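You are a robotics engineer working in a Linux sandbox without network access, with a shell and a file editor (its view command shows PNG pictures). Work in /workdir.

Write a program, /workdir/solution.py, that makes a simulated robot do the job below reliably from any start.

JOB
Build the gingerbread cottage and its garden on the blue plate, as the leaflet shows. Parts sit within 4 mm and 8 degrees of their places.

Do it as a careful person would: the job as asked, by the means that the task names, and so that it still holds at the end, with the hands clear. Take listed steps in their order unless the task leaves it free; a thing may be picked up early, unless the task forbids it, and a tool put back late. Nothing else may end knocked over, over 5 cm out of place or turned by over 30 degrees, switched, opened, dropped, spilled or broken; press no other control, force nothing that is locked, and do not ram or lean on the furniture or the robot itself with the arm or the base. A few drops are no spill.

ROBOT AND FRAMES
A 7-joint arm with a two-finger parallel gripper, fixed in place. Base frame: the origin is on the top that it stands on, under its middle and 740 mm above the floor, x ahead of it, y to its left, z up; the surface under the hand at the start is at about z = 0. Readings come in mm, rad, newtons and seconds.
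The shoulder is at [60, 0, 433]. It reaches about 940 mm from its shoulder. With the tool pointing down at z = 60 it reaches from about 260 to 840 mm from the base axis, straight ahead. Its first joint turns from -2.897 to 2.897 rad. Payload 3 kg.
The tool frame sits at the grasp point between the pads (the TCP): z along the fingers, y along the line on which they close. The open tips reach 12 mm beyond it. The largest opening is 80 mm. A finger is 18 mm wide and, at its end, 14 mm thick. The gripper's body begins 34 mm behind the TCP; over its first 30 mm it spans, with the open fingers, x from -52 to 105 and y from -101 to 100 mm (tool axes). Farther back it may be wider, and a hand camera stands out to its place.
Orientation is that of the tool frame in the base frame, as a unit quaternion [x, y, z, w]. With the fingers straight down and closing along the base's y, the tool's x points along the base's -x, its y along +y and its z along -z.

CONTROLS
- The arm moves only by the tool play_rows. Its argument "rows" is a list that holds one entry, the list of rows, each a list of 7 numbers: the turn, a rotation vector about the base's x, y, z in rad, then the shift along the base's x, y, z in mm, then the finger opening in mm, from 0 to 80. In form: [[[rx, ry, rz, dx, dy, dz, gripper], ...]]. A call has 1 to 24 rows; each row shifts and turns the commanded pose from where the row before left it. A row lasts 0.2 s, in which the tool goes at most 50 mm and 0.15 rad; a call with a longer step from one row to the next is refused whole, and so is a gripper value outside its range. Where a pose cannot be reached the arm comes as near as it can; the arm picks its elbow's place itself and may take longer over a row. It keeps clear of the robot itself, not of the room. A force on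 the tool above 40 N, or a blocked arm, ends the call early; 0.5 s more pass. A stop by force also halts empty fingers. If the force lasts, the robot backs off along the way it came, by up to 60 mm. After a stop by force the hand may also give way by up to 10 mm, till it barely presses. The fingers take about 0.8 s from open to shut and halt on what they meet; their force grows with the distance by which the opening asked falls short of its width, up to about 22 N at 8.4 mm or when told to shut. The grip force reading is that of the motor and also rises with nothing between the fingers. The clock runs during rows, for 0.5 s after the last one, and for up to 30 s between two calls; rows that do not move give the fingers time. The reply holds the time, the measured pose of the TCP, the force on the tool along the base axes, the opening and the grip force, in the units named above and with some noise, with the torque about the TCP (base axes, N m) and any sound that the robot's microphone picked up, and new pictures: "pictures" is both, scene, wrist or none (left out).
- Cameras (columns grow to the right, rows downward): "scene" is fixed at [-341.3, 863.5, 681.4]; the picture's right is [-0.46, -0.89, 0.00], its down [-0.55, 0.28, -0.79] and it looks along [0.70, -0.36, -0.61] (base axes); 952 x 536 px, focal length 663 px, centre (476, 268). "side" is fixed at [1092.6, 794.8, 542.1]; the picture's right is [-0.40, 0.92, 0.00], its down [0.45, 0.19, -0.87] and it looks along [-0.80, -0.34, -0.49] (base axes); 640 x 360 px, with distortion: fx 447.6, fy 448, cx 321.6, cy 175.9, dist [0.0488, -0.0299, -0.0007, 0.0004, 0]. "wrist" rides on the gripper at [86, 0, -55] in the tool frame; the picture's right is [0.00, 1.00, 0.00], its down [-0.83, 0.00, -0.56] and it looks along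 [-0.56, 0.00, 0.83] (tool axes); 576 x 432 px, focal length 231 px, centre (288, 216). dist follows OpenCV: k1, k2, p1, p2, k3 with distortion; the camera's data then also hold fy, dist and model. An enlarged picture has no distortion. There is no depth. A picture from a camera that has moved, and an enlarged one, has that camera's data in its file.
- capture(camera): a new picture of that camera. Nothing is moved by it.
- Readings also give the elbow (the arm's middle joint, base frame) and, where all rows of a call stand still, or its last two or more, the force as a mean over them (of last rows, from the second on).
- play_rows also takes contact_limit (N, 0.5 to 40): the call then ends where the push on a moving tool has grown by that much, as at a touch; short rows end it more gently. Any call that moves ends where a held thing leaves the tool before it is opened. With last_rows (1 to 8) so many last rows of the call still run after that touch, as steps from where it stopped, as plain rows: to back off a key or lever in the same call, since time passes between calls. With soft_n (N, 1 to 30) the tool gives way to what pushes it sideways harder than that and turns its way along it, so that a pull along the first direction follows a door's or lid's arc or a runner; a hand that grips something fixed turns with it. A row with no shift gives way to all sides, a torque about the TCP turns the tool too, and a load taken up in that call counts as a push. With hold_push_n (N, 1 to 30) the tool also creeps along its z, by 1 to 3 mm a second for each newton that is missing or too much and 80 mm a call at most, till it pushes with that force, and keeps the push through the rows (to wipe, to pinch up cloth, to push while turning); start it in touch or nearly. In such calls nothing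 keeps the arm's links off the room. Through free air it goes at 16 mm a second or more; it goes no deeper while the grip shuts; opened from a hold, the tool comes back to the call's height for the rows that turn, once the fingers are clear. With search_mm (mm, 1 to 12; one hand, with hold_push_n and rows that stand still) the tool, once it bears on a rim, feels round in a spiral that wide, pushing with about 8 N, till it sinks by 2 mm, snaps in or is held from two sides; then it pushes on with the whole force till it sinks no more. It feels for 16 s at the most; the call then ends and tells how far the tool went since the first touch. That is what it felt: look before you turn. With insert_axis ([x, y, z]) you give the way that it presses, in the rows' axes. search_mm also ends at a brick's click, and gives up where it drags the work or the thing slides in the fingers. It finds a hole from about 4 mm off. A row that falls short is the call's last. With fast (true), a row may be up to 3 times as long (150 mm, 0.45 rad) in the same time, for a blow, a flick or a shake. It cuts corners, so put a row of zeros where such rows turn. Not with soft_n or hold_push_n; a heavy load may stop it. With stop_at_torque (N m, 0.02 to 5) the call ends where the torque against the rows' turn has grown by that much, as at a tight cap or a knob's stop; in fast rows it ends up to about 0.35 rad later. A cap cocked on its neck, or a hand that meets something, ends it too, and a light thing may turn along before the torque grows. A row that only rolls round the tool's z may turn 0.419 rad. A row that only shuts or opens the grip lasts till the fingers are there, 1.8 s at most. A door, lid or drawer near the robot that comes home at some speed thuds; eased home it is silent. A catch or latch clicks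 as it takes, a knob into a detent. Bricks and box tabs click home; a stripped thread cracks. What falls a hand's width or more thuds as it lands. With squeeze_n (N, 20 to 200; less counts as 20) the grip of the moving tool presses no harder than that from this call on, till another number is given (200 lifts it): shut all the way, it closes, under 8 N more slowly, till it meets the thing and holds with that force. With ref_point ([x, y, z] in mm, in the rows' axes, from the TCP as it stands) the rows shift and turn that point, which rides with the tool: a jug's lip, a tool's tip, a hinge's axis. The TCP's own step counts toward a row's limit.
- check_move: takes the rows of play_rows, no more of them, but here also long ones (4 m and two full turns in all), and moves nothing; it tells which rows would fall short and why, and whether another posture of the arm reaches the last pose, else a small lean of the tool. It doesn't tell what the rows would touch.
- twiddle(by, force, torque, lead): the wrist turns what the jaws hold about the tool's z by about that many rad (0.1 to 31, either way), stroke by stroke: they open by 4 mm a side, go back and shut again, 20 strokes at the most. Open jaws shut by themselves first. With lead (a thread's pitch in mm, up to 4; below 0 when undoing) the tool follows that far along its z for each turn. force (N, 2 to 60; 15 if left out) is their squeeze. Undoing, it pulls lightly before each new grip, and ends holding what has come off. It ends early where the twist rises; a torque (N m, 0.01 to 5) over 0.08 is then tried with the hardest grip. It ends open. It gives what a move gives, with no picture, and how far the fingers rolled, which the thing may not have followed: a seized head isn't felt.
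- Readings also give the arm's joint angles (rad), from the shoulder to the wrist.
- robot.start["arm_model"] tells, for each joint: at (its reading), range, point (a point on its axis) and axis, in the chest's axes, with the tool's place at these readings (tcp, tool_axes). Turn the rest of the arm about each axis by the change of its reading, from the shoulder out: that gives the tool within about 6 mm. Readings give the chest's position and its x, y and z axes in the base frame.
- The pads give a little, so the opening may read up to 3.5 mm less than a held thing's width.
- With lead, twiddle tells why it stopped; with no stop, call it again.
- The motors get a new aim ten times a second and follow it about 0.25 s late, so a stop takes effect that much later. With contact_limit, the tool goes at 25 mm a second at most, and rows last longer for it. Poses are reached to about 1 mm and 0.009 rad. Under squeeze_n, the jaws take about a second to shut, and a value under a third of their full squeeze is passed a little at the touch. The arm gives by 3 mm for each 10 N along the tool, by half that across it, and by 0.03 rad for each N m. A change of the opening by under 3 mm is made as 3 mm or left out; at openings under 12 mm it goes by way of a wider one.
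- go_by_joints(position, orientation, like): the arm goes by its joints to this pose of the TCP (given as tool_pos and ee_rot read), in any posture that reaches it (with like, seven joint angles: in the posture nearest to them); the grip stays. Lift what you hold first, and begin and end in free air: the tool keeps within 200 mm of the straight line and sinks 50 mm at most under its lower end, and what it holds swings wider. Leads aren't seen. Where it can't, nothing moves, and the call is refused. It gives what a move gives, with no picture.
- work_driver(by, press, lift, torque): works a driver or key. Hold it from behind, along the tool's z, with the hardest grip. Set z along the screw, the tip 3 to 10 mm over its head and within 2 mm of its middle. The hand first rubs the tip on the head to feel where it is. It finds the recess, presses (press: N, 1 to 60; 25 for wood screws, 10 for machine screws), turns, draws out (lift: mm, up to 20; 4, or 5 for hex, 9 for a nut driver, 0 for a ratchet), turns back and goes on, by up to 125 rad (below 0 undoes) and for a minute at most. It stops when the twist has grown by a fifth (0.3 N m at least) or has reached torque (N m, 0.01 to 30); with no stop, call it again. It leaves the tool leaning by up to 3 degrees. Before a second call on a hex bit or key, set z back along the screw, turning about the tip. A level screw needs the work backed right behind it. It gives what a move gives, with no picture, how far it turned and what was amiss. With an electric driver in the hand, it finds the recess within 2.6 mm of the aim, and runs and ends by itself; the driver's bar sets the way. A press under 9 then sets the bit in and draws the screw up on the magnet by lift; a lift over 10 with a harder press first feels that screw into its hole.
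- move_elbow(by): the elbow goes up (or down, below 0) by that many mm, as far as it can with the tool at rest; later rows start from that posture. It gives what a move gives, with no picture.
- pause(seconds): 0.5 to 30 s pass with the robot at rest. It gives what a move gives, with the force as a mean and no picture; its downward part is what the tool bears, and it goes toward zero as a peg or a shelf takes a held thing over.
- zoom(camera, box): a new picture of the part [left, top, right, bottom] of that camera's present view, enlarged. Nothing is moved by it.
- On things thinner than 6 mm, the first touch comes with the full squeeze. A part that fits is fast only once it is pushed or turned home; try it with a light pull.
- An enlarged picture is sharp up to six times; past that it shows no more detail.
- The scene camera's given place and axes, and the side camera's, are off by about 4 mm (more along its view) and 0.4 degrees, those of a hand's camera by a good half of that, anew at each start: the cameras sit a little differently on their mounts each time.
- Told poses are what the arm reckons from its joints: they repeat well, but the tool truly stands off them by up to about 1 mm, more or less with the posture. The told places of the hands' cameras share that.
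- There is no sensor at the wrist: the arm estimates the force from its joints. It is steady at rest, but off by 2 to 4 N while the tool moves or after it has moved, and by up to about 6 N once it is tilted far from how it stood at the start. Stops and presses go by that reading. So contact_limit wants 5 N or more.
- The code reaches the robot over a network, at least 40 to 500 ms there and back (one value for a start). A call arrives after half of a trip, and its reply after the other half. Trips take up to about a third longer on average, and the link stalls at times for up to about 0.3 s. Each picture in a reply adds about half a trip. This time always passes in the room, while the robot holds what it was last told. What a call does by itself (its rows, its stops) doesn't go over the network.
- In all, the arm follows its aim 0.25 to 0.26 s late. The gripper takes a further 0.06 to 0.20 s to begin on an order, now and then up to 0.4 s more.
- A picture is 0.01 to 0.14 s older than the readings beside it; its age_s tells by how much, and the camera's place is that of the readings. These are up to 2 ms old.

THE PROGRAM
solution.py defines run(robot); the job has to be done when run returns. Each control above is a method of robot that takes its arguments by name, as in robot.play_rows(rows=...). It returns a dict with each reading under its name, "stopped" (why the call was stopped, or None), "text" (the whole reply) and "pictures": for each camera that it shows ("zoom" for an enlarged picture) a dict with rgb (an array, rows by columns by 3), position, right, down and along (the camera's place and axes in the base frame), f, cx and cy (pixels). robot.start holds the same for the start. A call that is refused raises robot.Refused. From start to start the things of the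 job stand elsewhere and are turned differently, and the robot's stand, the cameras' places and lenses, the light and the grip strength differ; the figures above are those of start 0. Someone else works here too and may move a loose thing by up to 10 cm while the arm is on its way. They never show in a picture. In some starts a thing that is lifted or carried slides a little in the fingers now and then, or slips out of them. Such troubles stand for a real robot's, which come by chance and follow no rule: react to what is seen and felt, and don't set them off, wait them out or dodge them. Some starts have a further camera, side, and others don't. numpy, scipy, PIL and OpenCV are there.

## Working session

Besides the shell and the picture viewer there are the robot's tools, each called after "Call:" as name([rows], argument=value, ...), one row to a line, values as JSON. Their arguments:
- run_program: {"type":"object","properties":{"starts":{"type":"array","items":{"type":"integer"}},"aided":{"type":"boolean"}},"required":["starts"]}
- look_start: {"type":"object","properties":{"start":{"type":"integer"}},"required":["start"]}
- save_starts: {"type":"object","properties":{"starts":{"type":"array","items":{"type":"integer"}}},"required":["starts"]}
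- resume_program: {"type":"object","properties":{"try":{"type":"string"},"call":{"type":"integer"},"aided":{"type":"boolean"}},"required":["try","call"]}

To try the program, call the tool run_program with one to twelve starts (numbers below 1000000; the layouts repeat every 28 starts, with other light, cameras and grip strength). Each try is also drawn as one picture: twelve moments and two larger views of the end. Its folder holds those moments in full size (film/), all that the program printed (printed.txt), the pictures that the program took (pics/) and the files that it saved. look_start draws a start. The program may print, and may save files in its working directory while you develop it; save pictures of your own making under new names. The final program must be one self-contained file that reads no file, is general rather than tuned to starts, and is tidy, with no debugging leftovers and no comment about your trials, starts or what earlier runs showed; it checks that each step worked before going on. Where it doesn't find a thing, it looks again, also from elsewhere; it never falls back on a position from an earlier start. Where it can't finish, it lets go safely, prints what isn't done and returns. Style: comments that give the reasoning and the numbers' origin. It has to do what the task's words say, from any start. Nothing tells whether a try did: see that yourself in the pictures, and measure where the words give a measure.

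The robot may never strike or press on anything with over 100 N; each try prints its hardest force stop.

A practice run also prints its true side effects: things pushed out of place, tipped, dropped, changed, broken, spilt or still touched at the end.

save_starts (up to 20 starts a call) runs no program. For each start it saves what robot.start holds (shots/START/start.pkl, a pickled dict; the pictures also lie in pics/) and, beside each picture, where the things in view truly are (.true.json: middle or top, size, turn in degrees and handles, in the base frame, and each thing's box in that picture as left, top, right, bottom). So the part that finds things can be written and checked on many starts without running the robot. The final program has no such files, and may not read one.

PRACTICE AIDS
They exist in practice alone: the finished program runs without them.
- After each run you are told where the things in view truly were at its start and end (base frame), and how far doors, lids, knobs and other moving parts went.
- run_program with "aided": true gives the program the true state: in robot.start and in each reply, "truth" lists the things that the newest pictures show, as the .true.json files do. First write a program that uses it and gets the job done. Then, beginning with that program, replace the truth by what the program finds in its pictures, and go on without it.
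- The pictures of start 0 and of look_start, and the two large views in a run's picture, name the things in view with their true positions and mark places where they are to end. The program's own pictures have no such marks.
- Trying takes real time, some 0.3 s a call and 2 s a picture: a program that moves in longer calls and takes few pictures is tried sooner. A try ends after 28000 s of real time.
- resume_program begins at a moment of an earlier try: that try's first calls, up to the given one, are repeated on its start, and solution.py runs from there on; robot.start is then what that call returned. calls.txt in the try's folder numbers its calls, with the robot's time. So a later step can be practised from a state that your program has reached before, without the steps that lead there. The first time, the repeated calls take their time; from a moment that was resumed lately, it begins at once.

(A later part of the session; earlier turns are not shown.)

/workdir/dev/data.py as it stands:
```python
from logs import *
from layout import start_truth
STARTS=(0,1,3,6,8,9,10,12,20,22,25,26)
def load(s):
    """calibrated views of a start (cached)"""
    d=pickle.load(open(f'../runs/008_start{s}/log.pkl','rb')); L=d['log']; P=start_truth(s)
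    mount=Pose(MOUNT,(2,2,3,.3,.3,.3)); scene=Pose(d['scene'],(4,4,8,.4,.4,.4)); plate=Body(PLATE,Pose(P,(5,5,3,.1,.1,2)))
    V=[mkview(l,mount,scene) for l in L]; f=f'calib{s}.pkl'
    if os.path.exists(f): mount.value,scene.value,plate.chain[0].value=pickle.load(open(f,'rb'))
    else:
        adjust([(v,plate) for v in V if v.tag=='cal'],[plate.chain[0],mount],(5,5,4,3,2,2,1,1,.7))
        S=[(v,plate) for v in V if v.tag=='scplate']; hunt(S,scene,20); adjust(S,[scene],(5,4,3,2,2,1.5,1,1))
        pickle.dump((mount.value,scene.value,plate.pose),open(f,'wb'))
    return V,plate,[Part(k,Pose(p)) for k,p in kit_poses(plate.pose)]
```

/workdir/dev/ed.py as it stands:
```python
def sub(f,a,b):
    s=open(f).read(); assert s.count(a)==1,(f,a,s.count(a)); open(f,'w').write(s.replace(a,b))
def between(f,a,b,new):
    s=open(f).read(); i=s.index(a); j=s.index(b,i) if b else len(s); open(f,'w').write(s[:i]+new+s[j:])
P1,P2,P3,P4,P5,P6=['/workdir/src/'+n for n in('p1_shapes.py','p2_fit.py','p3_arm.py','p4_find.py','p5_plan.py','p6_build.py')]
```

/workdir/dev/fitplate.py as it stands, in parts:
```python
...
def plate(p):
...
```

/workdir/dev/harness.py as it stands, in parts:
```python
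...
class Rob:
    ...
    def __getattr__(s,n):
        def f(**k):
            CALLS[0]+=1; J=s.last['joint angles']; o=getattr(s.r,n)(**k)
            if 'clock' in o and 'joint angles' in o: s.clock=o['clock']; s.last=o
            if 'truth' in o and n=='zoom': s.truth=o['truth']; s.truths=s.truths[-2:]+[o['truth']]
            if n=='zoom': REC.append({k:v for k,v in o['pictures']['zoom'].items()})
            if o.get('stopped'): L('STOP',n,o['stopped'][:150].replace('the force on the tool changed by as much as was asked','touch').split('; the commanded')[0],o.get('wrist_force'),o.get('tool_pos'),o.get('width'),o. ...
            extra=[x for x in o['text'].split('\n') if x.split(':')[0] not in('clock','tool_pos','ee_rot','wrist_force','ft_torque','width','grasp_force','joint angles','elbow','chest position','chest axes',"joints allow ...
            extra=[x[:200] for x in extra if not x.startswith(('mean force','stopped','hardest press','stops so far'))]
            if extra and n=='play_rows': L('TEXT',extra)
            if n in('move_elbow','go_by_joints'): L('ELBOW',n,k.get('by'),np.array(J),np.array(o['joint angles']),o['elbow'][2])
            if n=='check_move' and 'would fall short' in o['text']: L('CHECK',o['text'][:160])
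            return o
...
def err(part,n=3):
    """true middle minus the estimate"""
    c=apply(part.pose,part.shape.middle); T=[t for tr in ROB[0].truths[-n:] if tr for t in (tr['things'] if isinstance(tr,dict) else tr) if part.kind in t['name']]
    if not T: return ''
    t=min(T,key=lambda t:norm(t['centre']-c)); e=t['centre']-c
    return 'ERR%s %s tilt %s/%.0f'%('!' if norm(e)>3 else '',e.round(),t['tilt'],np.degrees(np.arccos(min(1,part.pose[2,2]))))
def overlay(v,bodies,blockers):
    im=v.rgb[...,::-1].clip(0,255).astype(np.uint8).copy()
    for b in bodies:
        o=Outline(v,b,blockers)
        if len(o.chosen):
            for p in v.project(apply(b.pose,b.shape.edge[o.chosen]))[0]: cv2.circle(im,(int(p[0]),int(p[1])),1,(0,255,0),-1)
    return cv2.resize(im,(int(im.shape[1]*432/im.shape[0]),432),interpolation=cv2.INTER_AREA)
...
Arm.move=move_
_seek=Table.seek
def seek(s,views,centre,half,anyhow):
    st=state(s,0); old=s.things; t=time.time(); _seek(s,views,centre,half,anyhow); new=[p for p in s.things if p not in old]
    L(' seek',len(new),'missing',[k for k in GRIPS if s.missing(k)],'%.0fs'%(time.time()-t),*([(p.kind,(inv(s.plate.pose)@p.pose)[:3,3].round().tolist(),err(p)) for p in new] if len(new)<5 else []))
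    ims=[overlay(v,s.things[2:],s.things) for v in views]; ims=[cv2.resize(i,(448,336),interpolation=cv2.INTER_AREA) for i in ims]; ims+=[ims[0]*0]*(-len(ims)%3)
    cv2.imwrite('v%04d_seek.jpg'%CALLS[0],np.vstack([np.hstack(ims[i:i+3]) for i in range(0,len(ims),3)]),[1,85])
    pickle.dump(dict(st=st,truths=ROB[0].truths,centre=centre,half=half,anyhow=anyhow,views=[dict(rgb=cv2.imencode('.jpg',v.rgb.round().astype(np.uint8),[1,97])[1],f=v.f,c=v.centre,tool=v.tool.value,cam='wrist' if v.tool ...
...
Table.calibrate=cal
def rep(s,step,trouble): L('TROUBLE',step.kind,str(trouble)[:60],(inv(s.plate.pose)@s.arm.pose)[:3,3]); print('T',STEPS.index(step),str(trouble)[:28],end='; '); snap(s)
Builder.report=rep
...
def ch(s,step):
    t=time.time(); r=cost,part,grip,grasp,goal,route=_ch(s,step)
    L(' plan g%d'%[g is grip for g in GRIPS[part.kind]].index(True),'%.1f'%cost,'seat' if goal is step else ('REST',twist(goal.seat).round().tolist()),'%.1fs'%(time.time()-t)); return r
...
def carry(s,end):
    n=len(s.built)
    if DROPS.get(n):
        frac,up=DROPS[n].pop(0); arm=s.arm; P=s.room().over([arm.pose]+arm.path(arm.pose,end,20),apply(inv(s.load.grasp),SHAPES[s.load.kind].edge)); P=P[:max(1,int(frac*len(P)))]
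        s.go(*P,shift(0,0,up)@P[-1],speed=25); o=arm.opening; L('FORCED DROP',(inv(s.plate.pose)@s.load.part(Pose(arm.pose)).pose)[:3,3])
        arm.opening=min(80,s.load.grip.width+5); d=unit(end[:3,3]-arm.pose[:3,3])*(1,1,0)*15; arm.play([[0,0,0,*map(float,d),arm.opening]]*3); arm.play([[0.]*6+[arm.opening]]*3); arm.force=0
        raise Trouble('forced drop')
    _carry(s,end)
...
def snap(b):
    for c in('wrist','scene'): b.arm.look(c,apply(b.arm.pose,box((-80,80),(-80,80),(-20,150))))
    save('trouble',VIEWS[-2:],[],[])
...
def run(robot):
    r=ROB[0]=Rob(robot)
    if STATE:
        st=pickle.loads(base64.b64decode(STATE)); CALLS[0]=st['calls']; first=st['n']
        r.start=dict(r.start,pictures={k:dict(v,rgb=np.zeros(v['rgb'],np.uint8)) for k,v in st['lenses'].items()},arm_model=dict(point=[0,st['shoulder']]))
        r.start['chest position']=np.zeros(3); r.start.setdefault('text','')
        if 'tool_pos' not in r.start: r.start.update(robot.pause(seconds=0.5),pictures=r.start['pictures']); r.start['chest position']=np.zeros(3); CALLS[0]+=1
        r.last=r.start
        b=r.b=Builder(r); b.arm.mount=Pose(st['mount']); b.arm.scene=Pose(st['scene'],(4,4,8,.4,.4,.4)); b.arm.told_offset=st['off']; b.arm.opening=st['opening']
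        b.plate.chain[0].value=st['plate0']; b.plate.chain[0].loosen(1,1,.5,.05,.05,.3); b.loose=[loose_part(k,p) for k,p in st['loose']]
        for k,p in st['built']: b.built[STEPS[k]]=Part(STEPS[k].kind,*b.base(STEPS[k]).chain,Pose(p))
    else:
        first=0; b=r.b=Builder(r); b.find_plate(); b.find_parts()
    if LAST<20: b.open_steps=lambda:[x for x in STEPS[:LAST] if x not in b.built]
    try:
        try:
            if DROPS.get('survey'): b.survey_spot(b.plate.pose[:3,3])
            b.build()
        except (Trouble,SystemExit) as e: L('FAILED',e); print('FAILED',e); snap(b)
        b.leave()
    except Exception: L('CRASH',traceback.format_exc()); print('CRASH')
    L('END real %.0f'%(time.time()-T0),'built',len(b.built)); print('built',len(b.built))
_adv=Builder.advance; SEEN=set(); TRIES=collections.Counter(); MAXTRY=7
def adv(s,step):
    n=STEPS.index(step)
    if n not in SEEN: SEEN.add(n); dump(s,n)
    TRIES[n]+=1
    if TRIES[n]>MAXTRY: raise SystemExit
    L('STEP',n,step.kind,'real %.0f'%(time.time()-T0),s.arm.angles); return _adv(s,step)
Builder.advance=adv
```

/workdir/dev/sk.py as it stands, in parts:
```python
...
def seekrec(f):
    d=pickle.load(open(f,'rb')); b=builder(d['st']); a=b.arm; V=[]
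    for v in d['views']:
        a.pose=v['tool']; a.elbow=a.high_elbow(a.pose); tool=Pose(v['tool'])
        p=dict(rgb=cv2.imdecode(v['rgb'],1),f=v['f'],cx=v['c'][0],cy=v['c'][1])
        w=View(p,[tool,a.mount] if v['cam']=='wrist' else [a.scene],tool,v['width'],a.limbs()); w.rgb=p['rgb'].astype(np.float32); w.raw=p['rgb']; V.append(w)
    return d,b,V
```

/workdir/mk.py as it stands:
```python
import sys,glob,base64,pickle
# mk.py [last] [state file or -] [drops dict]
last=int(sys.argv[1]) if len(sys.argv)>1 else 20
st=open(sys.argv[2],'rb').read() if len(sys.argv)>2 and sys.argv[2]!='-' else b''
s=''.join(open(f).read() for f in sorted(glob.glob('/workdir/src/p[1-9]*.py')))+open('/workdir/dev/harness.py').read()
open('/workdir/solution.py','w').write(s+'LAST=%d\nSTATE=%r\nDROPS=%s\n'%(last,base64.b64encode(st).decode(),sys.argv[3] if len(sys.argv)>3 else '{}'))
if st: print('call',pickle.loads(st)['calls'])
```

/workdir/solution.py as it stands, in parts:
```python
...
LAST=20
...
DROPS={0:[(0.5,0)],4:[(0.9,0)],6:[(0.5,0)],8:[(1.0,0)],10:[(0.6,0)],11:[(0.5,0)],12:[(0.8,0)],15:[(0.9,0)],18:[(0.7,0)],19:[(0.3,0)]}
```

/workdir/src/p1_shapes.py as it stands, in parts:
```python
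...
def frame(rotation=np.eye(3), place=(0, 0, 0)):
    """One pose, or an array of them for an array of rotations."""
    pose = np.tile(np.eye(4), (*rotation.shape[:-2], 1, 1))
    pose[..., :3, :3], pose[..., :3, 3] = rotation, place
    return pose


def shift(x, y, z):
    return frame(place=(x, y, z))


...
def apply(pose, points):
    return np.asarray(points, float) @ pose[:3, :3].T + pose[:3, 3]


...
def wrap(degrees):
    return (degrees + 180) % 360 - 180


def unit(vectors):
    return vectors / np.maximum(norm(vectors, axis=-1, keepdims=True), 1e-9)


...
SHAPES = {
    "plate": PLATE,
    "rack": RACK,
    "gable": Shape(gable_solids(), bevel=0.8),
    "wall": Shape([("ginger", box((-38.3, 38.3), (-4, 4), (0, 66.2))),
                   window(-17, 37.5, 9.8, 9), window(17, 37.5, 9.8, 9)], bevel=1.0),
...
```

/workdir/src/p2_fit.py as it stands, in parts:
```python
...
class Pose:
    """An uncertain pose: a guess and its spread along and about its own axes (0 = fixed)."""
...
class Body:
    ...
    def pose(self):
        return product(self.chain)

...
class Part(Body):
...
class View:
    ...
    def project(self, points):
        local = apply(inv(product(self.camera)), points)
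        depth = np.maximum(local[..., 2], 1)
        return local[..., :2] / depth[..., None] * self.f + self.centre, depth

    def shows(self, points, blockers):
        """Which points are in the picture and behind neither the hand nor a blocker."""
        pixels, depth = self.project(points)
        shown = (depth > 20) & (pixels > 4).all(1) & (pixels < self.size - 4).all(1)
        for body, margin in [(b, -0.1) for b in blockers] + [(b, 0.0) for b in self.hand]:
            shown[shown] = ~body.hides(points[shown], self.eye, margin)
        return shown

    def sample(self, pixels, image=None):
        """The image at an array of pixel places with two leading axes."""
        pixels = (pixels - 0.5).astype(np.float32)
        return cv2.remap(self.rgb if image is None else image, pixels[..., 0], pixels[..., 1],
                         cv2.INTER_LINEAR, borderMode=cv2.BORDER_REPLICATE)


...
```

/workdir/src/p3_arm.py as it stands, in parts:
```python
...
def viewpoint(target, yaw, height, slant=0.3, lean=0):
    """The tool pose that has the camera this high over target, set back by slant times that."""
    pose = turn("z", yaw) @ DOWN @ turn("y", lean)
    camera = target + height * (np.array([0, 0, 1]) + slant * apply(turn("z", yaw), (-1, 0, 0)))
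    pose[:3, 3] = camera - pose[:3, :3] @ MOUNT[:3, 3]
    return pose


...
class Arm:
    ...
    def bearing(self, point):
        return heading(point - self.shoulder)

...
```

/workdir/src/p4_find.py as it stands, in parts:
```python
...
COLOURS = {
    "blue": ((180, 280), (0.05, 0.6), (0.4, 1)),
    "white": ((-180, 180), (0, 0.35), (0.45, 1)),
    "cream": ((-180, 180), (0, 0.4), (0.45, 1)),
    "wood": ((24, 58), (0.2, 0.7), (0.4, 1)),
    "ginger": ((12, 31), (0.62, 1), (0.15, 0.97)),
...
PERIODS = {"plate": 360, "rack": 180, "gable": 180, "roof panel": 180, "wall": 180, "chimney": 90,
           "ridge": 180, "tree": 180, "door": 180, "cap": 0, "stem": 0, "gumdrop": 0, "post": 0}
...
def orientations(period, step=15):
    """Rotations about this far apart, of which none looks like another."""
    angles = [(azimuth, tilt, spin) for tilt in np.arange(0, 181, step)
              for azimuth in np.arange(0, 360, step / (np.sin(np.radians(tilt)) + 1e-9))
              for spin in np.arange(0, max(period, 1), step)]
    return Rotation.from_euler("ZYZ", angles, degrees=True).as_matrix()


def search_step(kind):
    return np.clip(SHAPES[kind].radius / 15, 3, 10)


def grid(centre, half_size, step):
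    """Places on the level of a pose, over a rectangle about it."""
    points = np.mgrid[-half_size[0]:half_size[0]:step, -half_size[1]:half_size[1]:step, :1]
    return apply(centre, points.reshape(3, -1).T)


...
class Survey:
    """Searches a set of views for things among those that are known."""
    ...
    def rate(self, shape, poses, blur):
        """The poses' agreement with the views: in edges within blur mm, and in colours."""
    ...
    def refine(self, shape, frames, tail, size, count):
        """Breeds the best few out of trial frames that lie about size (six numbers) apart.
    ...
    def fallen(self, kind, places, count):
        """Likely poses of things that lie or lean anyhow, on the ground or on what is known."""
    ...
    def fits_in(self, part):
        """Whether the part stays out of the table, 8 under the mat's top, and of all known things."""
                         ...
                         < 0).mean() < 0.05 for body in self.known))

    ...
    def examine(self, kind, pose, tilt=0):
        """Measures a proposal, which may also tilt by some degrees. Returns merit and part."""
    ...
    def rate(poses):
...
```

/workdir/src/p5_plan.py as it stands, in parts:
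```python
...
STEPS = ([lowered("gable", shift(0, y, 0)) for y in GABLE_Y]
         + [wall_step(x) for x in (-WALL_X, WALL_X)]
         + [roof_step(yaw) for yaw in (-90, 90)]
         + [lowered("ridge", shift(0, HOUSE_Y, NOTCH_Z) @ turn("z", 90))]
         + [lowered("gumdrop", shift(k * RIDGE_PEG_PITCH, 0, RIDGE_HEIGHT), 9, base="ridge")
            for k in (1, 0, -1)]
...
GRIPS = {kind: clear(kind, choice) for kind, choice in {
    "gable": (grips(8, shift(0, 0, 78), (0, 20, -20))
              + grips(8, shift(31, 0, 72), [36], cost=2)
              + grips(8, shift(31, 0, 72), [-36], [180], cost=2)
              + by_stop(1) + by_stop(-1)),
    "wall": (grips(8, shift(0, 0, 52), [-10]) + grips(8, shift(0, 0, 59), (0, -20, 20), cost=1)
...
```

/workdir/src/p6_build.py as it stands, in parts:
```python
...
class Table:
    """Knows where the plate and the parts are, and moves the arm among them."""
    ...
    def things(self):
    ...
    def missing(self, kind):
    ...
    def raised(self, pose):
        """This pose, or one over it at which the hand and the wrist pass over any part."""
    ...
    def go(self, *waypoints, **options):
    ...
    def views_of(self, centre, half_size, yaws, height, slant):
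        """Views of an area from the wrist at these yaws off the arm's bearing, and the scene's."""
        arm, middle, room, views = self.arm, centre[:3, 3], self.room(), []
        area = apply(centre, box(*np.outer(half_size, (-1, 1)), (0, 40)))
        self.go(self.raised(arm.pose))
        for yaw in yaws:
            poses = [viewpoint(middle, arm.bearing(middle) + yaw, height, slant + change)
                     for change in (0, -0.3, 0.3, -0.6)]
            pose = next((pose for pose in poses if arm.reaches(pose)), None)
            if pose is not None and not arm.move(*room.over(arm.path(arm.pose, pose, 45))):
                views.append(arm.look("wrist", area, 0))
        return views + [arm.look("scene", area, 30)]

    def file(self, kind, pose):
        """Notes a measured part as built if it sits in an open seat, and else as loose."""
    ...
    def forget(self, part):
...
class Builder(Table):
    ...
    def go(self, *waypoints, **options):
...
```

View /workdir/dev/b.jpg

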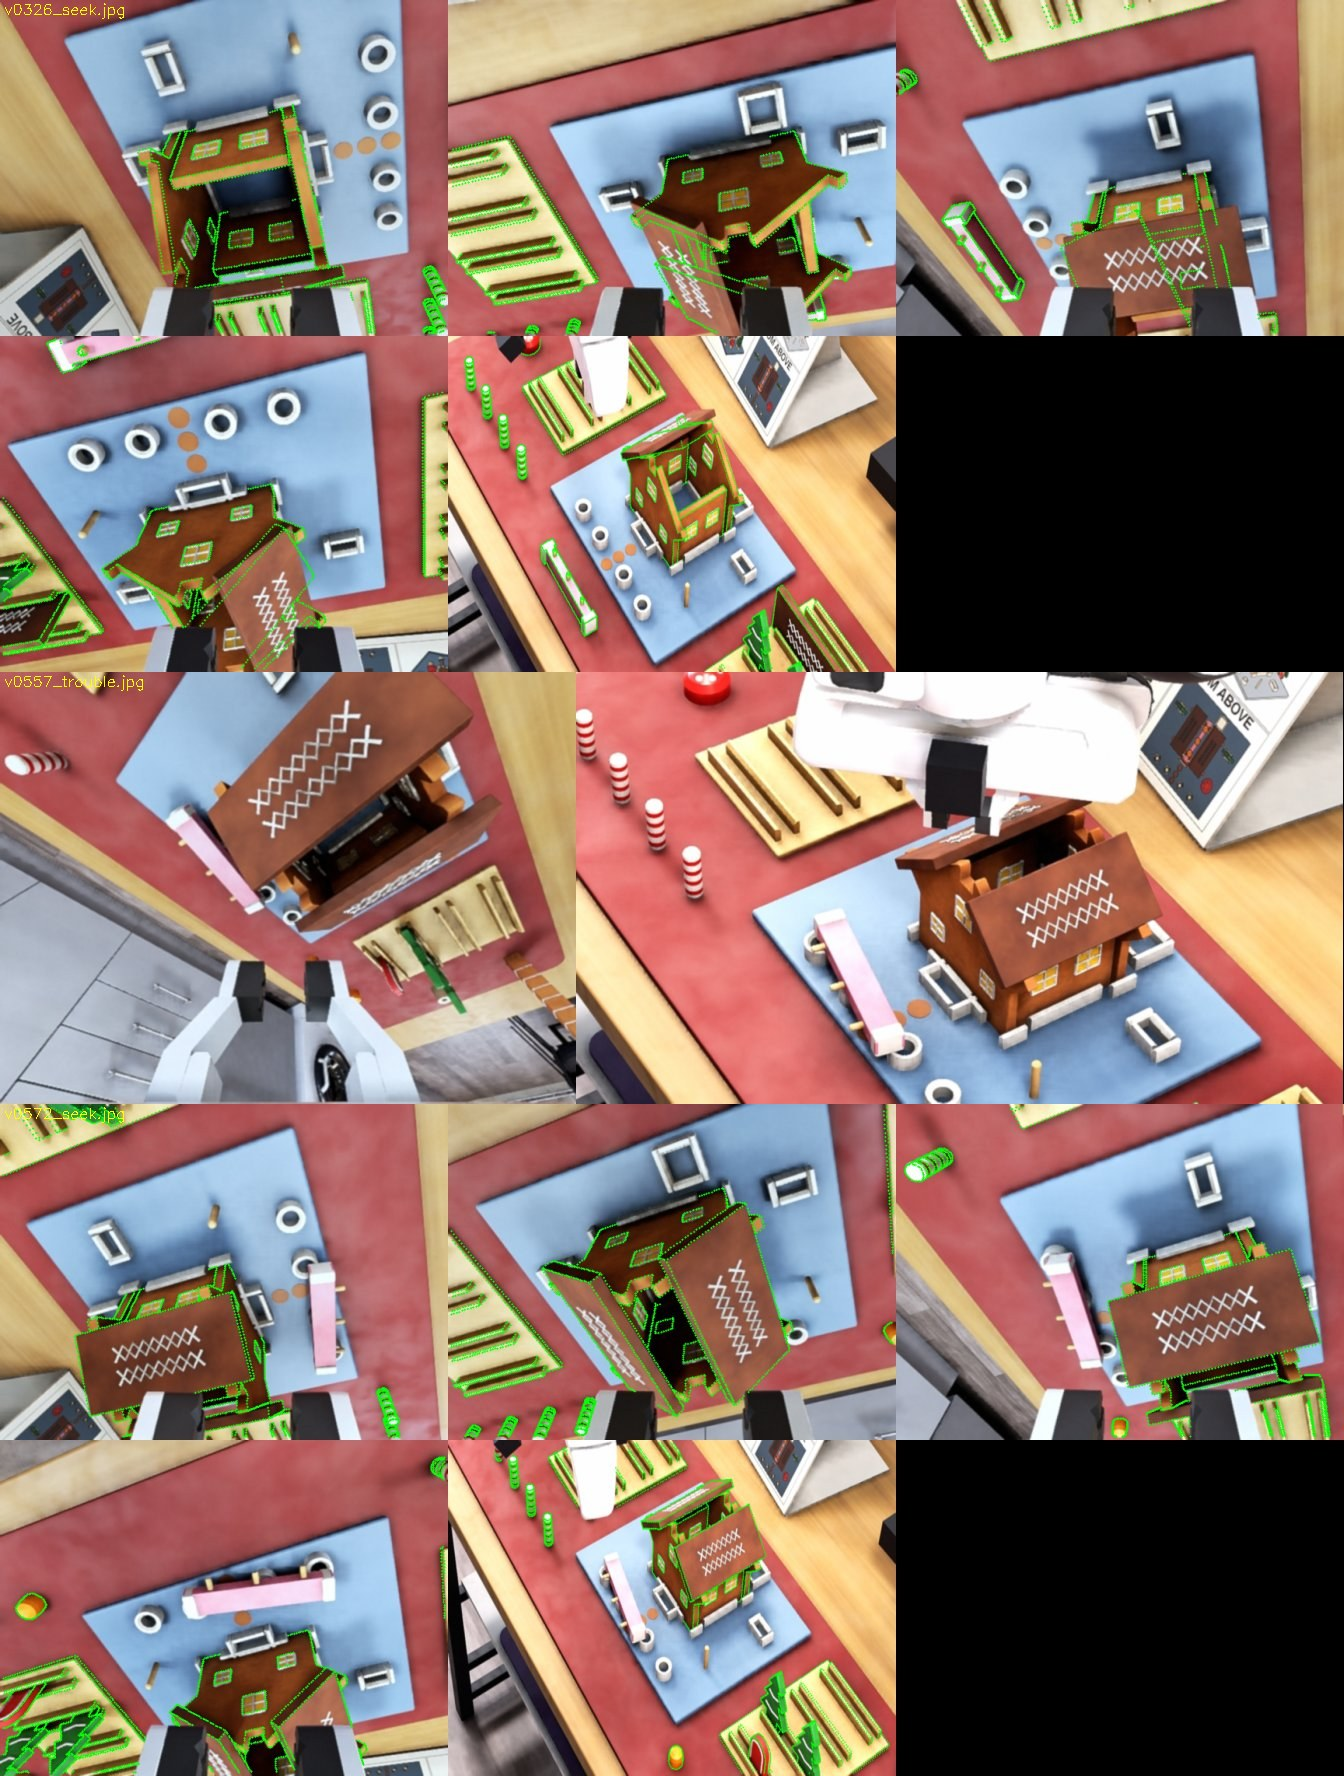

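View /workdir/dev/a.jpg

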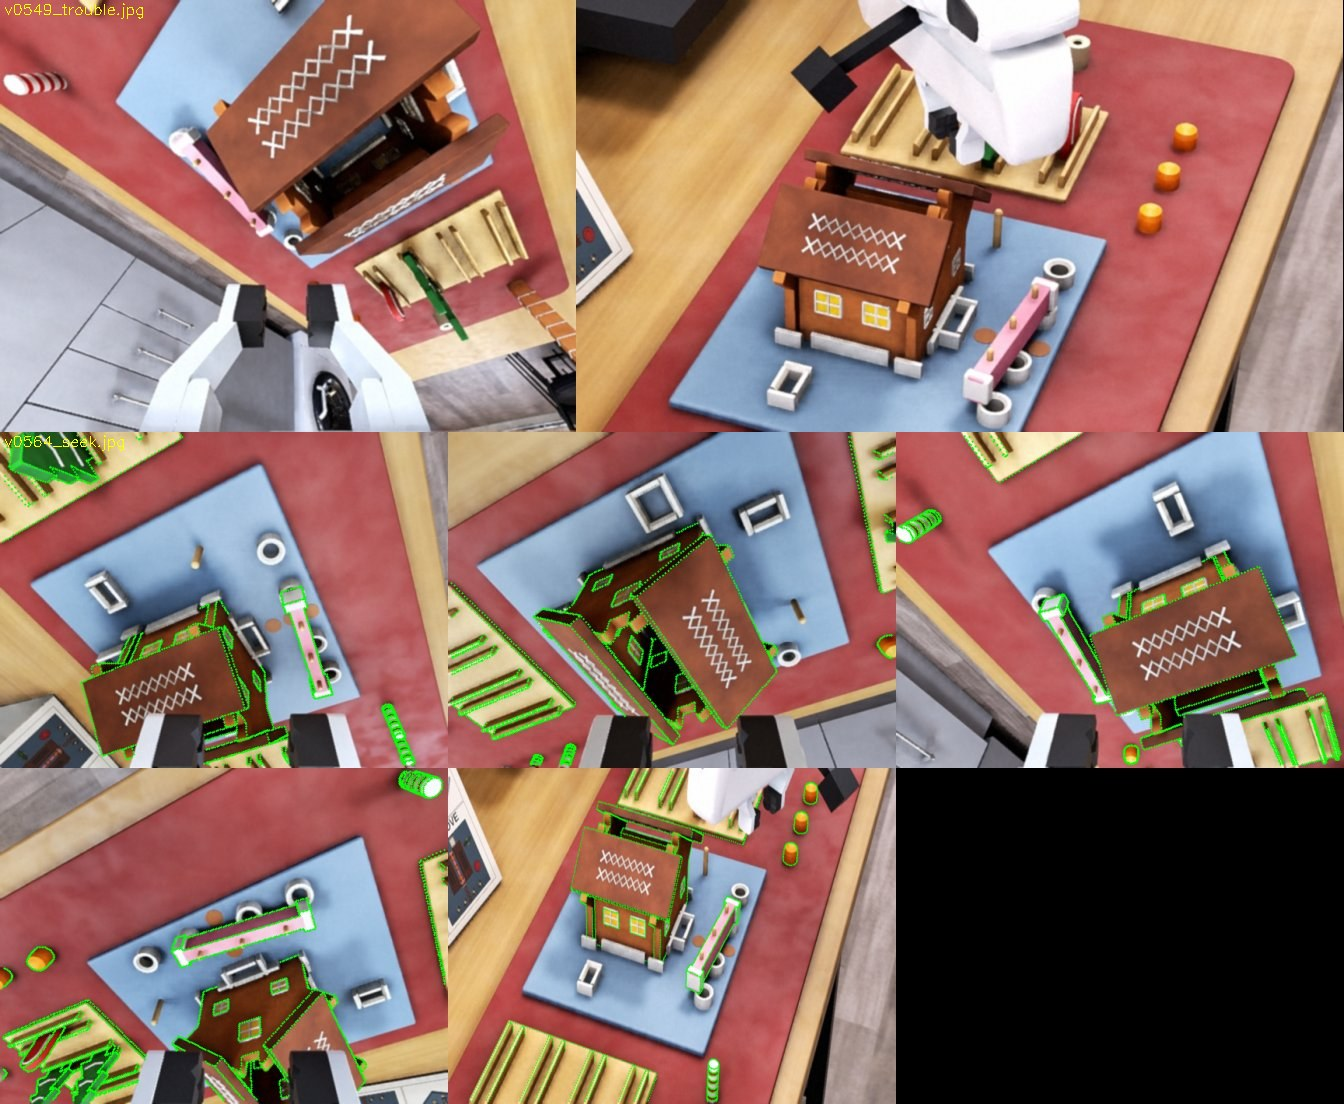

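```bash
cd /workdir/dev; cat tfind.py; cat sk.py; cat why.py | head -40
```

```text
from data import *
import time
from multiprocessing import Pool
KINDS=[('gable',2),('roof panel',2),('wall',2),('chimney',1),('ridge',1),('tree',2),('door',1),('cap',1),('stem',1),('gumdrop',3),('post',4),('rack',2)]
def job(s):
    V,plate,parts=load(s); P=plate.pose; plate.kind='plate'; t0=time.time(); out=[]
    parts+=[Part('rack',Pose(P@shift(x,20,-8))) for x in(-235,235)]
    S=Survey([v for v in V if v.tag in('survey','scsurvey','high')],P[2,3]-8,[plate])
    for kind,n in KINDS:
        R=S.find(kind,n,P,(470,250),ANY and kind!='rack'); d=[min((norm((p.pose-q.pose)[:3,3])) for q in parts if q.kind==kind) for p in R]
        if len(R)<n or max(d)>3: out.append((kind,np.round(d,1).tolist(),[round(p.pose[2,2],2) for p in R]))
    return s,'%.0fs'%(time.time()-t0),out
ANY=int(sys.argv[1])
if __name__=='__main__':
    with Pool(2) as p:
        for r in p.imap(job,list(map(int,sys.argv[2:])) or STARTS): print(*r,flush=True)
from rec import *
def seekrec(f):
    d=pickle.load(open(f,'rb')); b=builder(d['st']); a=b.arm; V=[]
    for v in d['views']:
        a.pose=v['tool']; a.elbow=a.high_elbow(a.pose); tool=Pose(v['tool'])
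        p=dict(rgb=cv2.imdecode(v['rgb'],1),f=v['f'],cx=v['c'][0],cy=v['c'][1])
        w=View(p,[tool,a.mount] if v['cam']=='wrist' else [a.scene],tool,v['width'],a.limbs()); w.rgb=p['rgb'].astype(np.float32); w.raw=p['rgb']; V.append(w)
    return d,b,V
from tplan import *
def load(f):
    st=pickle.load(open(f,'rb')); st=st.get('st',st); b=make(0); b.arm.shoulder=st['shoulder']; b.plate.chain[0].value=st['plate']; b.loose=[loose_part(k,p) for k,p in st['loose']]; b.built={}
    for k,p in st['built']: b.built[STEPS[k]]=Part(STEPS[k].kind,*b.base(STEPS[k]).chain,Pose(p))
    return b
def why(b,p,st):
    room=b.room(p); print(p.kind,twist(inv(b.plate.pose)@p.pose))
    for i,g in enumerate(GRIPS[p.kind]):
        for sp in [f@s for f in flips(p.kind) for s in spins(p.kind)]:
            tool=p.pose@sp@g.pose
            if tool[2,2]<-.25:
                T=[tool@shift(0,0,-x) for x in(0,25,60)]; c=room.cost(T,g.opening); gap=min(room.gap(t,g.opening) for t in T)
                if gap>-3: print(i,'gap %.1f cost %.1f'%(gap,c),np.abs(b.arm.posture(tool)).round(),*([[(round(room.gap(t,g.width)),*np.abs(b.arm.posture(t)).round()) for t in lifting(p,g,tool)][1::2]] if g.swing and c<np.inf else []))
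    print([ (round(o.cost,1),o.goal is st) for o in itertools.islice(b.options(p,st),5)])
if __name__=='__main__':
    b=load(sys.argv[1]); st=STEPS[len(b.built)]
    for p in b.loose:
        if p.kind==st.kind and (p.pose[2,2]<.95 or len(sys.argv)>2): why(b,p,st)
```

```bash
cd /workdir/dev; cat > tsk.py <<'E'
from sk import *
def truths(d,kind): 
    T={}
    for tr in d['truths']:
        for t in (tr['things'] if isinstance(tr,dict) else tr or []):
            if kind in t['name']: T[tuple(t['centre'])]=t
    return list(T.values())
def best_at(S,kind,c,tilt):
    sh=SHAPES[kind]; R=orientations(PERIODS[kind]); R=R[np.abs(np.degrees(np.arccos(R[:,2,2].clip(-1,1)))-tilt)<12]; tail=shift(*-sh.middle)
    B=S.refine(sh,frame(R,np.tile(c,(len(R),1))),tail,(1,1,1,12,12,min(PERIODS[kind],12)),2)
    return max((S.examine(kind,p@tail,4) for p in B),key=lambda r:r[0])
def show(S,b,tag,m,p):
    e,c=S.rate(p.shape,p.pose[None],0.8); q=inv(b.plate.pose)@p.pose
    print(tag,'merit %.3f e %.2f c %.2f'%(m,e[0],c[0]),'fits',S.fits_in(p),apply(q,p.shape.middle).round(),'tilt %.0f'%np.degrees(np.arccos(q[2,2].clip(-1,1))))
if __name__=='__main__':
    d,b,V=seekrec('../runs/'+sys.argv[1]+'.pkl'); kind=sys.argv[2]; S=Survey(V,b.floor,b.things)
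    known=[apply(p.pose,p.shape.middle) for p in b.things[2:] if p.kind==kind]
    for t in truths(d,kind):
        if all(norm(t['centre']-k)>6 for k in known):
            print({k:v for k,v in t.items() if k!='box'}); m,tp=best_at(S,kind,np.array(t['centre'],float),t['tilt']); show(S,b,'TRUE',m,tp)
    places=grid(d['centre'],d['half'],search_step(kind))
    for p in S.fallen(kind,places,6):
        show(S,b,'prop',0,Part(kind,Pose(p))); show(S,b,'  ->',*S.examine(kind,p,4))
E
export OMP_NUM_THREADS=1; python3 tsk.py 056_start15/s0572 ridge;  python3 tsk.py 056_start16/s0564 ridge; python3 tsk.py 056_start15/s0326 'roof panel'
```

```text
{'name': 'wafer ridge', 'centre': [298.0, 547.0, 37.0], 'size': [18.0, 116.0, 29.0], 'yaw': -91.0, 'tilt': 90, 'foot_top_z': [28.0, 46.0]}
TRUE merit 0.177 e 0.36 c 0.54 fits True [-26. -98.  21.] tilt 89
prop merit 0.000 e 0.20 c 0.60 fits True [-141.   22.    3.] tilt 149
  -> merit 0.000 e 0.15 c 0.59 fits True [-142.   22.    2.] tilt 147
prop merit 0.000 e 0.22 c 0.55 fits True [-141.   46.    2.] tilt 142
  -> merit 0.000 e 0.17 c 0.49 fits True [-142.   46.    1.] tilt 140
prop merit 0.000 e 0.21 c 0.55 fits True [-142.   65.    2.] tilt 140
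  -> merit 0.000 e 0.14 c 0.52 fits True [-143.   64.   -0.] tilt 141
prop merit 0.000 e 0.18 c 0.62 fits False [-30. -95.   8.] tilt 145
  -> merit 0.000 e 0.15 c 0.58 fits False [-31. -95.   7.] tilt 143
prop merit 0.000 e 0.18 c 0.62 fits True [-142.   64.    1.] tilt 138
  -> merit 0.000 e 0.14 c 0.56 fits True [-142.   62.    1.] tilt 138
prop merit 0.000 e 0.19 c 0.56 fits True [-142.   35.    3.] tilt 146
  -> merit 0.000 e 0.16 c 0.51 fits True [-142.   35.    2.] tilt 145
{'name': 'wafer ridge', 'centre': [327.0, 544.0, 43.0], 'size': [18.0, 116.0, 29.0], 'yaw': -97.0, 'tilt': 0, 'foot_top_z': [28.0, 57.0]}
TRUE merit 0.230 e 0.40 c 0.62 fits True [-21. -88.  27.] tilt 0
prop merit 0.000 e 0.43 c 0.64 fits True [-20. -87.  18.] tilt 178
  -> merit 0.270 e 0.44 c 0.65 fits True [-21. -88.  18.] tilt 179
prop merit 0.000 e 0.40 c 0.61 fits True [-21. -87.  17.] tilt 177
  -> merit 0.223 e 0.43 c 0.56 fits True [-21. -88.  18.] tilt 179
prop merit 0.000 e 0.38 c 0.57 fits True [-21. -87.  26.] tilt 1
  -> merit 0.204 e 0.38 c 0.58 fits True [-21. -88.  27.] tilt 0
prop merit 0.000 e 0.30 c 0.63 fits True [-19. -88.  26.] tilt 5
  -> merit 0.207 e 0.38 c 0.60 fits True [-21. -88.  27.] tilt 1
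prop merit 0.000 e 0.31 c 0.59 fits False [-20. -86.  14.] tilt 174
  -> merit 0.143 e 0.33 c 0.61 fits False [-20. -87.  14.] tilt 175
prop merit 0.000 e 0.26 c 0.67 fits True [-30. -86.  18.] tilt 178
  -> merit 0.111 e 0.26 c 0.65 fits True [-30. -86.  18.] tilt 178
{'name': 'gingerbread roof panel', 'centre': [310.0, 428.0, 103.0], 'size': [120.0, 8.0, 58.0], 'yaw': 89.0, 'tilt': 50, 'foot_top_z': [82.0, 125.0]}
TRUE merit 0.000 e 0.35 c 0.32 fits True [-41.  20.  88.] tilt 51
prop merit 0.000 e 0.22 c 0.44 fits True [-20.  -3. 104.] tilt 84
  -> merit 0.000 e 0.21 c 0.47 fits True [-20.  -4. 105.] tilt 83
prop merit 0.000 e 0.22 c 0.45 fits True [-17.  20. 107.] tilt 92
  -> merit 0.000 e 0.22 c 0.43 fits True [-18.  20. 107.] tilt 92
prop merit 0.000 e 0.18 c 0.51 fits True [-14.  13. 107.] tilt 81
  -> merit 0.000 e 0.18 c 0.46 fits True [-14.  13. 107.] tilt 81
prop merit 0.000 e 0.19 c 0.50 fits True [-18.  14. 103.] tilt 99
  -> merit 0.000 e 0.19 c 0.40 fits True [-18.  14. 103.] tilt 98
prop merit 0.000 e 0.20 c 0.45 fits True [-23.   5. 100.] tilt 105
  -> merit 0.000 e 0.19 c 0.41 fits True [-22.   5. 101.] tilt 105
prop merit 0.000 e 0.19 c 0.46 fits True [-27.  25.  99.] tilt 56
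  -> merit 0.000 e 0.18 c 0.41 fits True [-27.  25.  99.] tilt 56
```

```bash
cd /workdir; python3 - <<'E'
import glob,re
for f in sorted(glob.glob('runs/0[2-5]*/log.txt')):
    L=open(f).read().split('\n'); step=None; pinch=None; out=[]
    for i,l in enumerate(L):
        w=l.split()
        if ' STEP ' in l: step=' '.join(w[3:5]); 
        if ' pinch ' in l or ' grip 0 ' in l: pinch=int(w[1])
        if 'TROUBLE' in l and ('left the tool' in l or 'not in the fingers' in l) and pinch:
            out.append('%s +%ds %s'%(step,int(w[1])-pinch,re.sub(r'\s+',' ',l[l.rindex('['):])))
    if out: print(f[5:-8],out)
print(len(glob.glob('runs/0[2-5]*/log.txt')))
E
for f in runs/0[0-5]*/calls.txt; do :; done; grep -c STEP runs/0[2-5]*/log.txt | awk -F: '{s+=$2} END{print s}'
```

```text
031_start3 ['13 tree +3s [161. 0.7 93.5]']
032_start1 ['4 roof +1s [235. 94.8 66.8]', '17 post +5s [-149.1 -115.8 77.1]']
032_start25 ['15 post +7s [-104.7 -109.2 109.9]']
032_start3 ['1 gable +5s [-118.8 10. 161.9]']
052_start44 ['9 gumdrop +4s [ 97.8 -86.2 114.8]']
62
541
```

```bash
cd /workdir/dev; cat > thsv.py <<'E'
from sk import *
import collections
from multiprocessing import Pool
def job(f):
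    d,b,V=seekrec(f); out=collections.defaultdict(list)
    if len(b.things)<15: return {}
    for v in V:
        for part in b.things[1:]:
            sh=part.shape; some=np.arange(0,len(sh.skin),len(sh.skin)//100+1); ch=some[(sh.normal[some]*unit(apply(inv(part.pose),v.eye)-sh.skin[some])).sum(1)>0.3]; ch=ch[v.shows(apply(part.pose,sh.skin[ch]),b.things)]
            if len(ch):
                hsv=cv2.cvtColor(v.sample(v.project(apply(part.pose,sh.skin[None,ch]))[0])/255,cv2.COLOR_RGB2HSV)[0]
                for c in set(sh.skin_colour[ch]): out[part.kind[:5]+' '+c].append(hsv[sh.skin_colour[ch]==c])
        P=grid(b.plate.pose@shift(0,-15,-8),(420,170),20); P=P[v.shows(P+(0,0,.5),b.things)]
        if len(P): out['mat'].append(cv2.cvtColor(v.sample(v.project(P[None])[0])/255,cv2.COLOR_RGB2HSV)[0])
    return {k:np.vstack(x) for k,x in out.items()}
if __name__=='__main__':
    F=[]
    for r in sorted(glob.glob('../runs/03[12]*')+glob.glob('../runs/05[256]*')):
        s=sorted(glob.glob(r+'/s[0-9]*.pkl')); F+=s[1:7:2]
    with Pool(2) as p: R=p.map(job,F)
    for k in sorted({k for r in R for k in r}):
        A=np.vstack([r[k] for r in R if k in r]); A[:,0]=wrap(A[:,0]) if 'blue' not in k else A[:,0]; q=np.percentile(A,[5,20,50,80,95],axis=0)
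        c=k.split()[-1]; print('%-13s'%k,q[:,0].round().astype(int),q[:,1].round(2),q[:,2].round(2),COLOURS.get(c,''))
    for f,r in zip(F,R):
        if 'mat' in r: A=r['mat']; A[:,0]=wrap(A[:,0]); print(f[8:19],np.median(A,0).round(2),end='; ') if f==[g for g in F if g[:19]==f[:19]][0] else 0
E
export OMP_NUM_THREADS=1; python3 thsv.py
```

```text
cap red       [-4  0  1  3  6] [0.14 0.43 0.77 0.91 0.98] [0.43 0.64 0.85 0.94 1.  ] ((-12, 12), (0.4, 1), (0.3, 1))
chimn fudge   [16 19 23 28 40] [0.32 0.41 0.62 0.75 0.85] [0.26 0.44 0.72 0.86 0.96] ((14, 36), (0.25, 0.85), (0.45, 1))
chimn white   [-168  -60   25   48   90] [0.   0.01 0.03 0.13 0.27] [0.68 0.85 0.95 1.   1.  ] ((-180, 180), (0, 0.35), (0.45, 1))
door red      [ 0  1  4  9 21] [0.23 0.45 0.76 0.91 0.96] [0.29 0.43 0.62 0.8  0.94] ((-12, 12), (0.4, 1), (0.3, 1))
gable ginger  [ 5 15 20 25 31] [0.34 0.59 0.78 0.9  0.97] [0.07 0.25 0.46 0.76 0.93] ((12, 31), (0.62, 1), (0.15, 0.97))
gable window  [11 19 29 35 39] [0.19 0.31 0.48 0.63 0.8 ] [0.14 0.29 0.55 0.71 0.83] ((-180, 180), (0, 1), (0.15, 1))
gumdr orange  [14 22 33 43 50] [0.43 0.62 0.83 0.95 0.98] [0.53 0.74 0.89 0.97 1.  ] ((16, 55), (0.58, 1), (0.5, 1))
mat           [-6 -2  1  3  5] [0.35 0.48 0.55 0.6  0.66] [0.44 0.56 0.68 0.77 0.84] 
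plate blue    [204 208 211 215 226] [0.13 0.19 0.26 0.34 0.42] [0.36 0.59 0.75 0.87 0.94] ((180, 280), (0.05, 0.6), (0.4, 1))
plate orange  [18 22 25 28 30] [0.33 0.46 0.54 0.62 0.7 ] [0.6  0.67 0.75 0.82 0.94] ((16, 55), (0.58, 1), (0.5, 1))
plate white   [-160 -146   18   36   95] [0.01 0.03 0.08 0.18 0.54] [0.14 0.41 0.68 0.91 0.99] ((-180, 180), (0, 0.35), (0.45, 1))
post red      [-2  1  5  9 14] [0.18 0.29 0.4  0.63 0.84] [0.37 0.49 0.63 0.78 0.9 ] ((-12, 12), (0.4, 1), (0.3, 1))
post white    [-146    1    7   15   45] [0.01 0.04 0.25 0.39 0.6 ] [0.44 0.6  0.79 0.96 1.  ] ((-180, 180), (0, 0.35), (0.45, 1))
rack wood     [27 31 37 41 46] [0.24 0.32 0.42 0.56 0.76] [0.37 0.6  0.79 0.91 0.99] ((24, 58), (0.2, 0.7), (0.4, 1))
ridge pink    [-33 -18 -10  -5  15] [0.14 0.24 0.48 0.68 0.78] [0.24 0.33 0.67 0.94 1.  ] ((-50, 0), (0.08, 0.7), (0.25, 1))
ridge white   [-75 -14   7  22  37] [0.02 0.06 0.14 0.29 0.48] [0.34 0.47 0.78 0.96 1.  ] ((-180, 180), (0, 0.35), (0.45, 1))
ridge wood    [-4 12 20 27 33] [0.21 0.3  0.39 0.51 0.96] [0.56 0.66 0.76 0.86 0.98] ((24, 58), (0.2, 0.7), (0.4, 1))
roof  brown   [ 6 13 15 18 21] [0.2  0.5  0.61 0.68 0.81] [0.17 0.38 0.53 0.65 0.76] ((3, 28), (0.45, 1), (0.1, 0.62))
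stem cream    [14 25 33 49 80] [0.03 0.08 0.2  0.36 0.5 ] [0.36 0.56 0.84 0.96 1.  ] ((-180, 180), (0, 0.4), (0.45, 1))
tree green    [ 53  98 115 123 130] [0.17 0.46 0.62 0.72 0.83] [0.11 0.23 0.37 0.62 0.77] ((65, 150), (0.25, 1), (0.15, 1))
wall ginger   [ 8 16 20 24 30] [0.29 0.58 0.75 0.84 0.95] [0.12 0.31 0.54 0.74 0.89] ((12, 31), (0.62, 1), (0.15, 0.97))
wall window   [15 22 35 44 50] [0.17 0.28 0.45 0.68 0.85] [0.31 0.54 0.75 0.9  0.95] ((-180, 180), (0, 1), (0.15, 1))
031_start1/ [-2.53  0.56  0.63]; 031_start25 [-0.75  0.53  0.58]; 031_start3/ [3.08 0.56 0.53]; 031_start6/ [2.57 0.53 0.75]; 032_start1/ [-2.94  0.55  0.62]; 032_start25 [-1.02  0.55  0.54]; 032_start3/ [3.6  0.61 0.64]; 032_start6/ [2.67 0.53 0.73]; 052_start32 [-1.23  0.53  0.68]; 052_start39 [0.72 0.57 0.68]; 052_start41 [0.   0.52 0.71]; 052_start44 [1.35 0.61 0.57]; 052_start47 [3.43 0.56 0.72]; 052_start52 [1.58 0.58 0.74]; 055_start47 [3.26 0.57 0.72]; 056_start15 [-0.82  0.5   0.7 ]; 056_start16 [-0.61  0.53  0.66]; 
```

```bash
cd /workdir/dev; cat > e1.py <<'E'
from ed import *
between(P6,'        self.go(self.raised(arm.pose))\n        for yaw in yaws:','            pose = next(','''        self.go(self.raised(arm.pose))
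        arm.opening = 80.0  # so the fingers hide least; for flat views the hand leans as well
        for yaw in yaws:
            poses = [viewpoint(middle, arm.bearing(middle) + yaw, height, s, min(0, 20 - 45 * s))
                     for s in slant + np.array([0, -0.3, 0.3, -0.6])]
''')
s=open('harness.py').read()
s=s.replace("    n=len(s.built)\n    if DROPS.get(n):","    n=CUR[0]\n    if DROPS.get(n):")
s=s.replace("    if TRIES[n]>MAXTRY: raise SystemExit\n","""    CUR[0]=n
    if TRIES[n]>MAXTRY or DROPS.get('all') and FAILS[n]>=2:
        if n<4 or not DROPS.get('all'): raise SystemExit
        L('SKIPPED',n); print('SKIP',n,end='; '); SKIP.update({6:[6,7,8,9],18:[18,19]}.get(n,[n])); return True
""")
s=s.replace("_adv=Builder.advance;","CUR=[0]; SKIP=set(); FAILS=collections.Counter(); _adv=Builder.advance;")
s=s.replace("    if LAST<20: b.open_steps=lambda:[x for x in STEPS[:LAST] if x not in b.built]\n","""    b.open_steps=lambda:[x for i,x in enumerate(STEPS[:LAST]) if x not in b.built and i not in SKIP]
    if DROPS.get('all'):
        R=np.random.default_rng(int(abs(b.plate.pose[0,3])*1000)+DROPS['all'])
        for g in DROPS.get('groups',[(0,1),(2,3),(4,5),(6,),(7,8,9),(10,),(11,),(12,13),(14,15,16,17),(18,),(19,)]): DROPS[int(R.choice(g))]=[(R.uniform(0,1),0)]
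""")
s=s.replace("print('T',STEPS.index(step),str(trouble)[:28],end='; '); snap(s)","FAILS[STEPS.index(step)]+=str(trouble).startswith('none'); 'forced' in str(trouble) or print('T',STEPS.index(step),str(trouble)[:22],end='; '); snap(s)")
s=s.replace("    ims=[overlay(v,s.things[2:],s.things) for v in views];","    if DROPS.get('all') and anyhow: cheat(s,views,new)\n    ims=[overlay(v,s.things[2:],s.things) for v in views];")
s=s.replace("_seek=Table.seek\n",'''def cheat(s,views,new):
    """replaces what the finder missed or mistook by a fit at the true place"""
    T={tuple(t['centre']):t for tr in ROB[0].truths if tr for t in (tr['things'] if isinstance(tr,dict) else tr)}.values()
    for kind in GRIPS:
        mid=lambda p:apply(p.pose,p.shape.middle); tk=[t for t in T if kind in t['name']]
        lost=[t for t in tk if all(norm(t['centre']-mid(p))>6 for p in s.things[2:] if p.kind==kind)]
        wrong=[p for p in new if p.kind==kind and all(norm(t['centre']-mid(p))>6 for t in tk)]
        if lost and (wrong or s.missing(kind)):
            for p in wrong: s.forget(p)
            t=lost[0]; S=Survey(views,s.floor,s.things); sh=SHAPES[kind]; R=orientations(PERIODS[kind]); R=R[np.abs(np.degrees(np.arccos(R[:,2,2].clip(-1,1)))-t['tilt'])<12]; tail=shift(*-sh.middle)
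            B=S.refine(sh,frame(R,np.tile(t['centre'],(len(R),1))),tail,(1,1,1,12,12,min(PERIODS[kind],12)),2)
            m,p=max((S.examine(kind,p@tail,4) for p in B),key=lambda r:r[0]); s.file(kind,p.pose); L('FINDFAIL',kind,len(wrong),'%.2f'%m,err(p)); print('FF',kind,end='; ')
_seek=Table.seek
''')
s=s.replace("s.truths=s.truths[-2:]+[o['truth']]","s.truths=s.truths[-4:]+[o['truth']]")
open('harness.py','w').write(s)
E
python3 e1.py; cd ..; python3 mk.py 20 - "{'all':1}"
```

```text
(no output)
```

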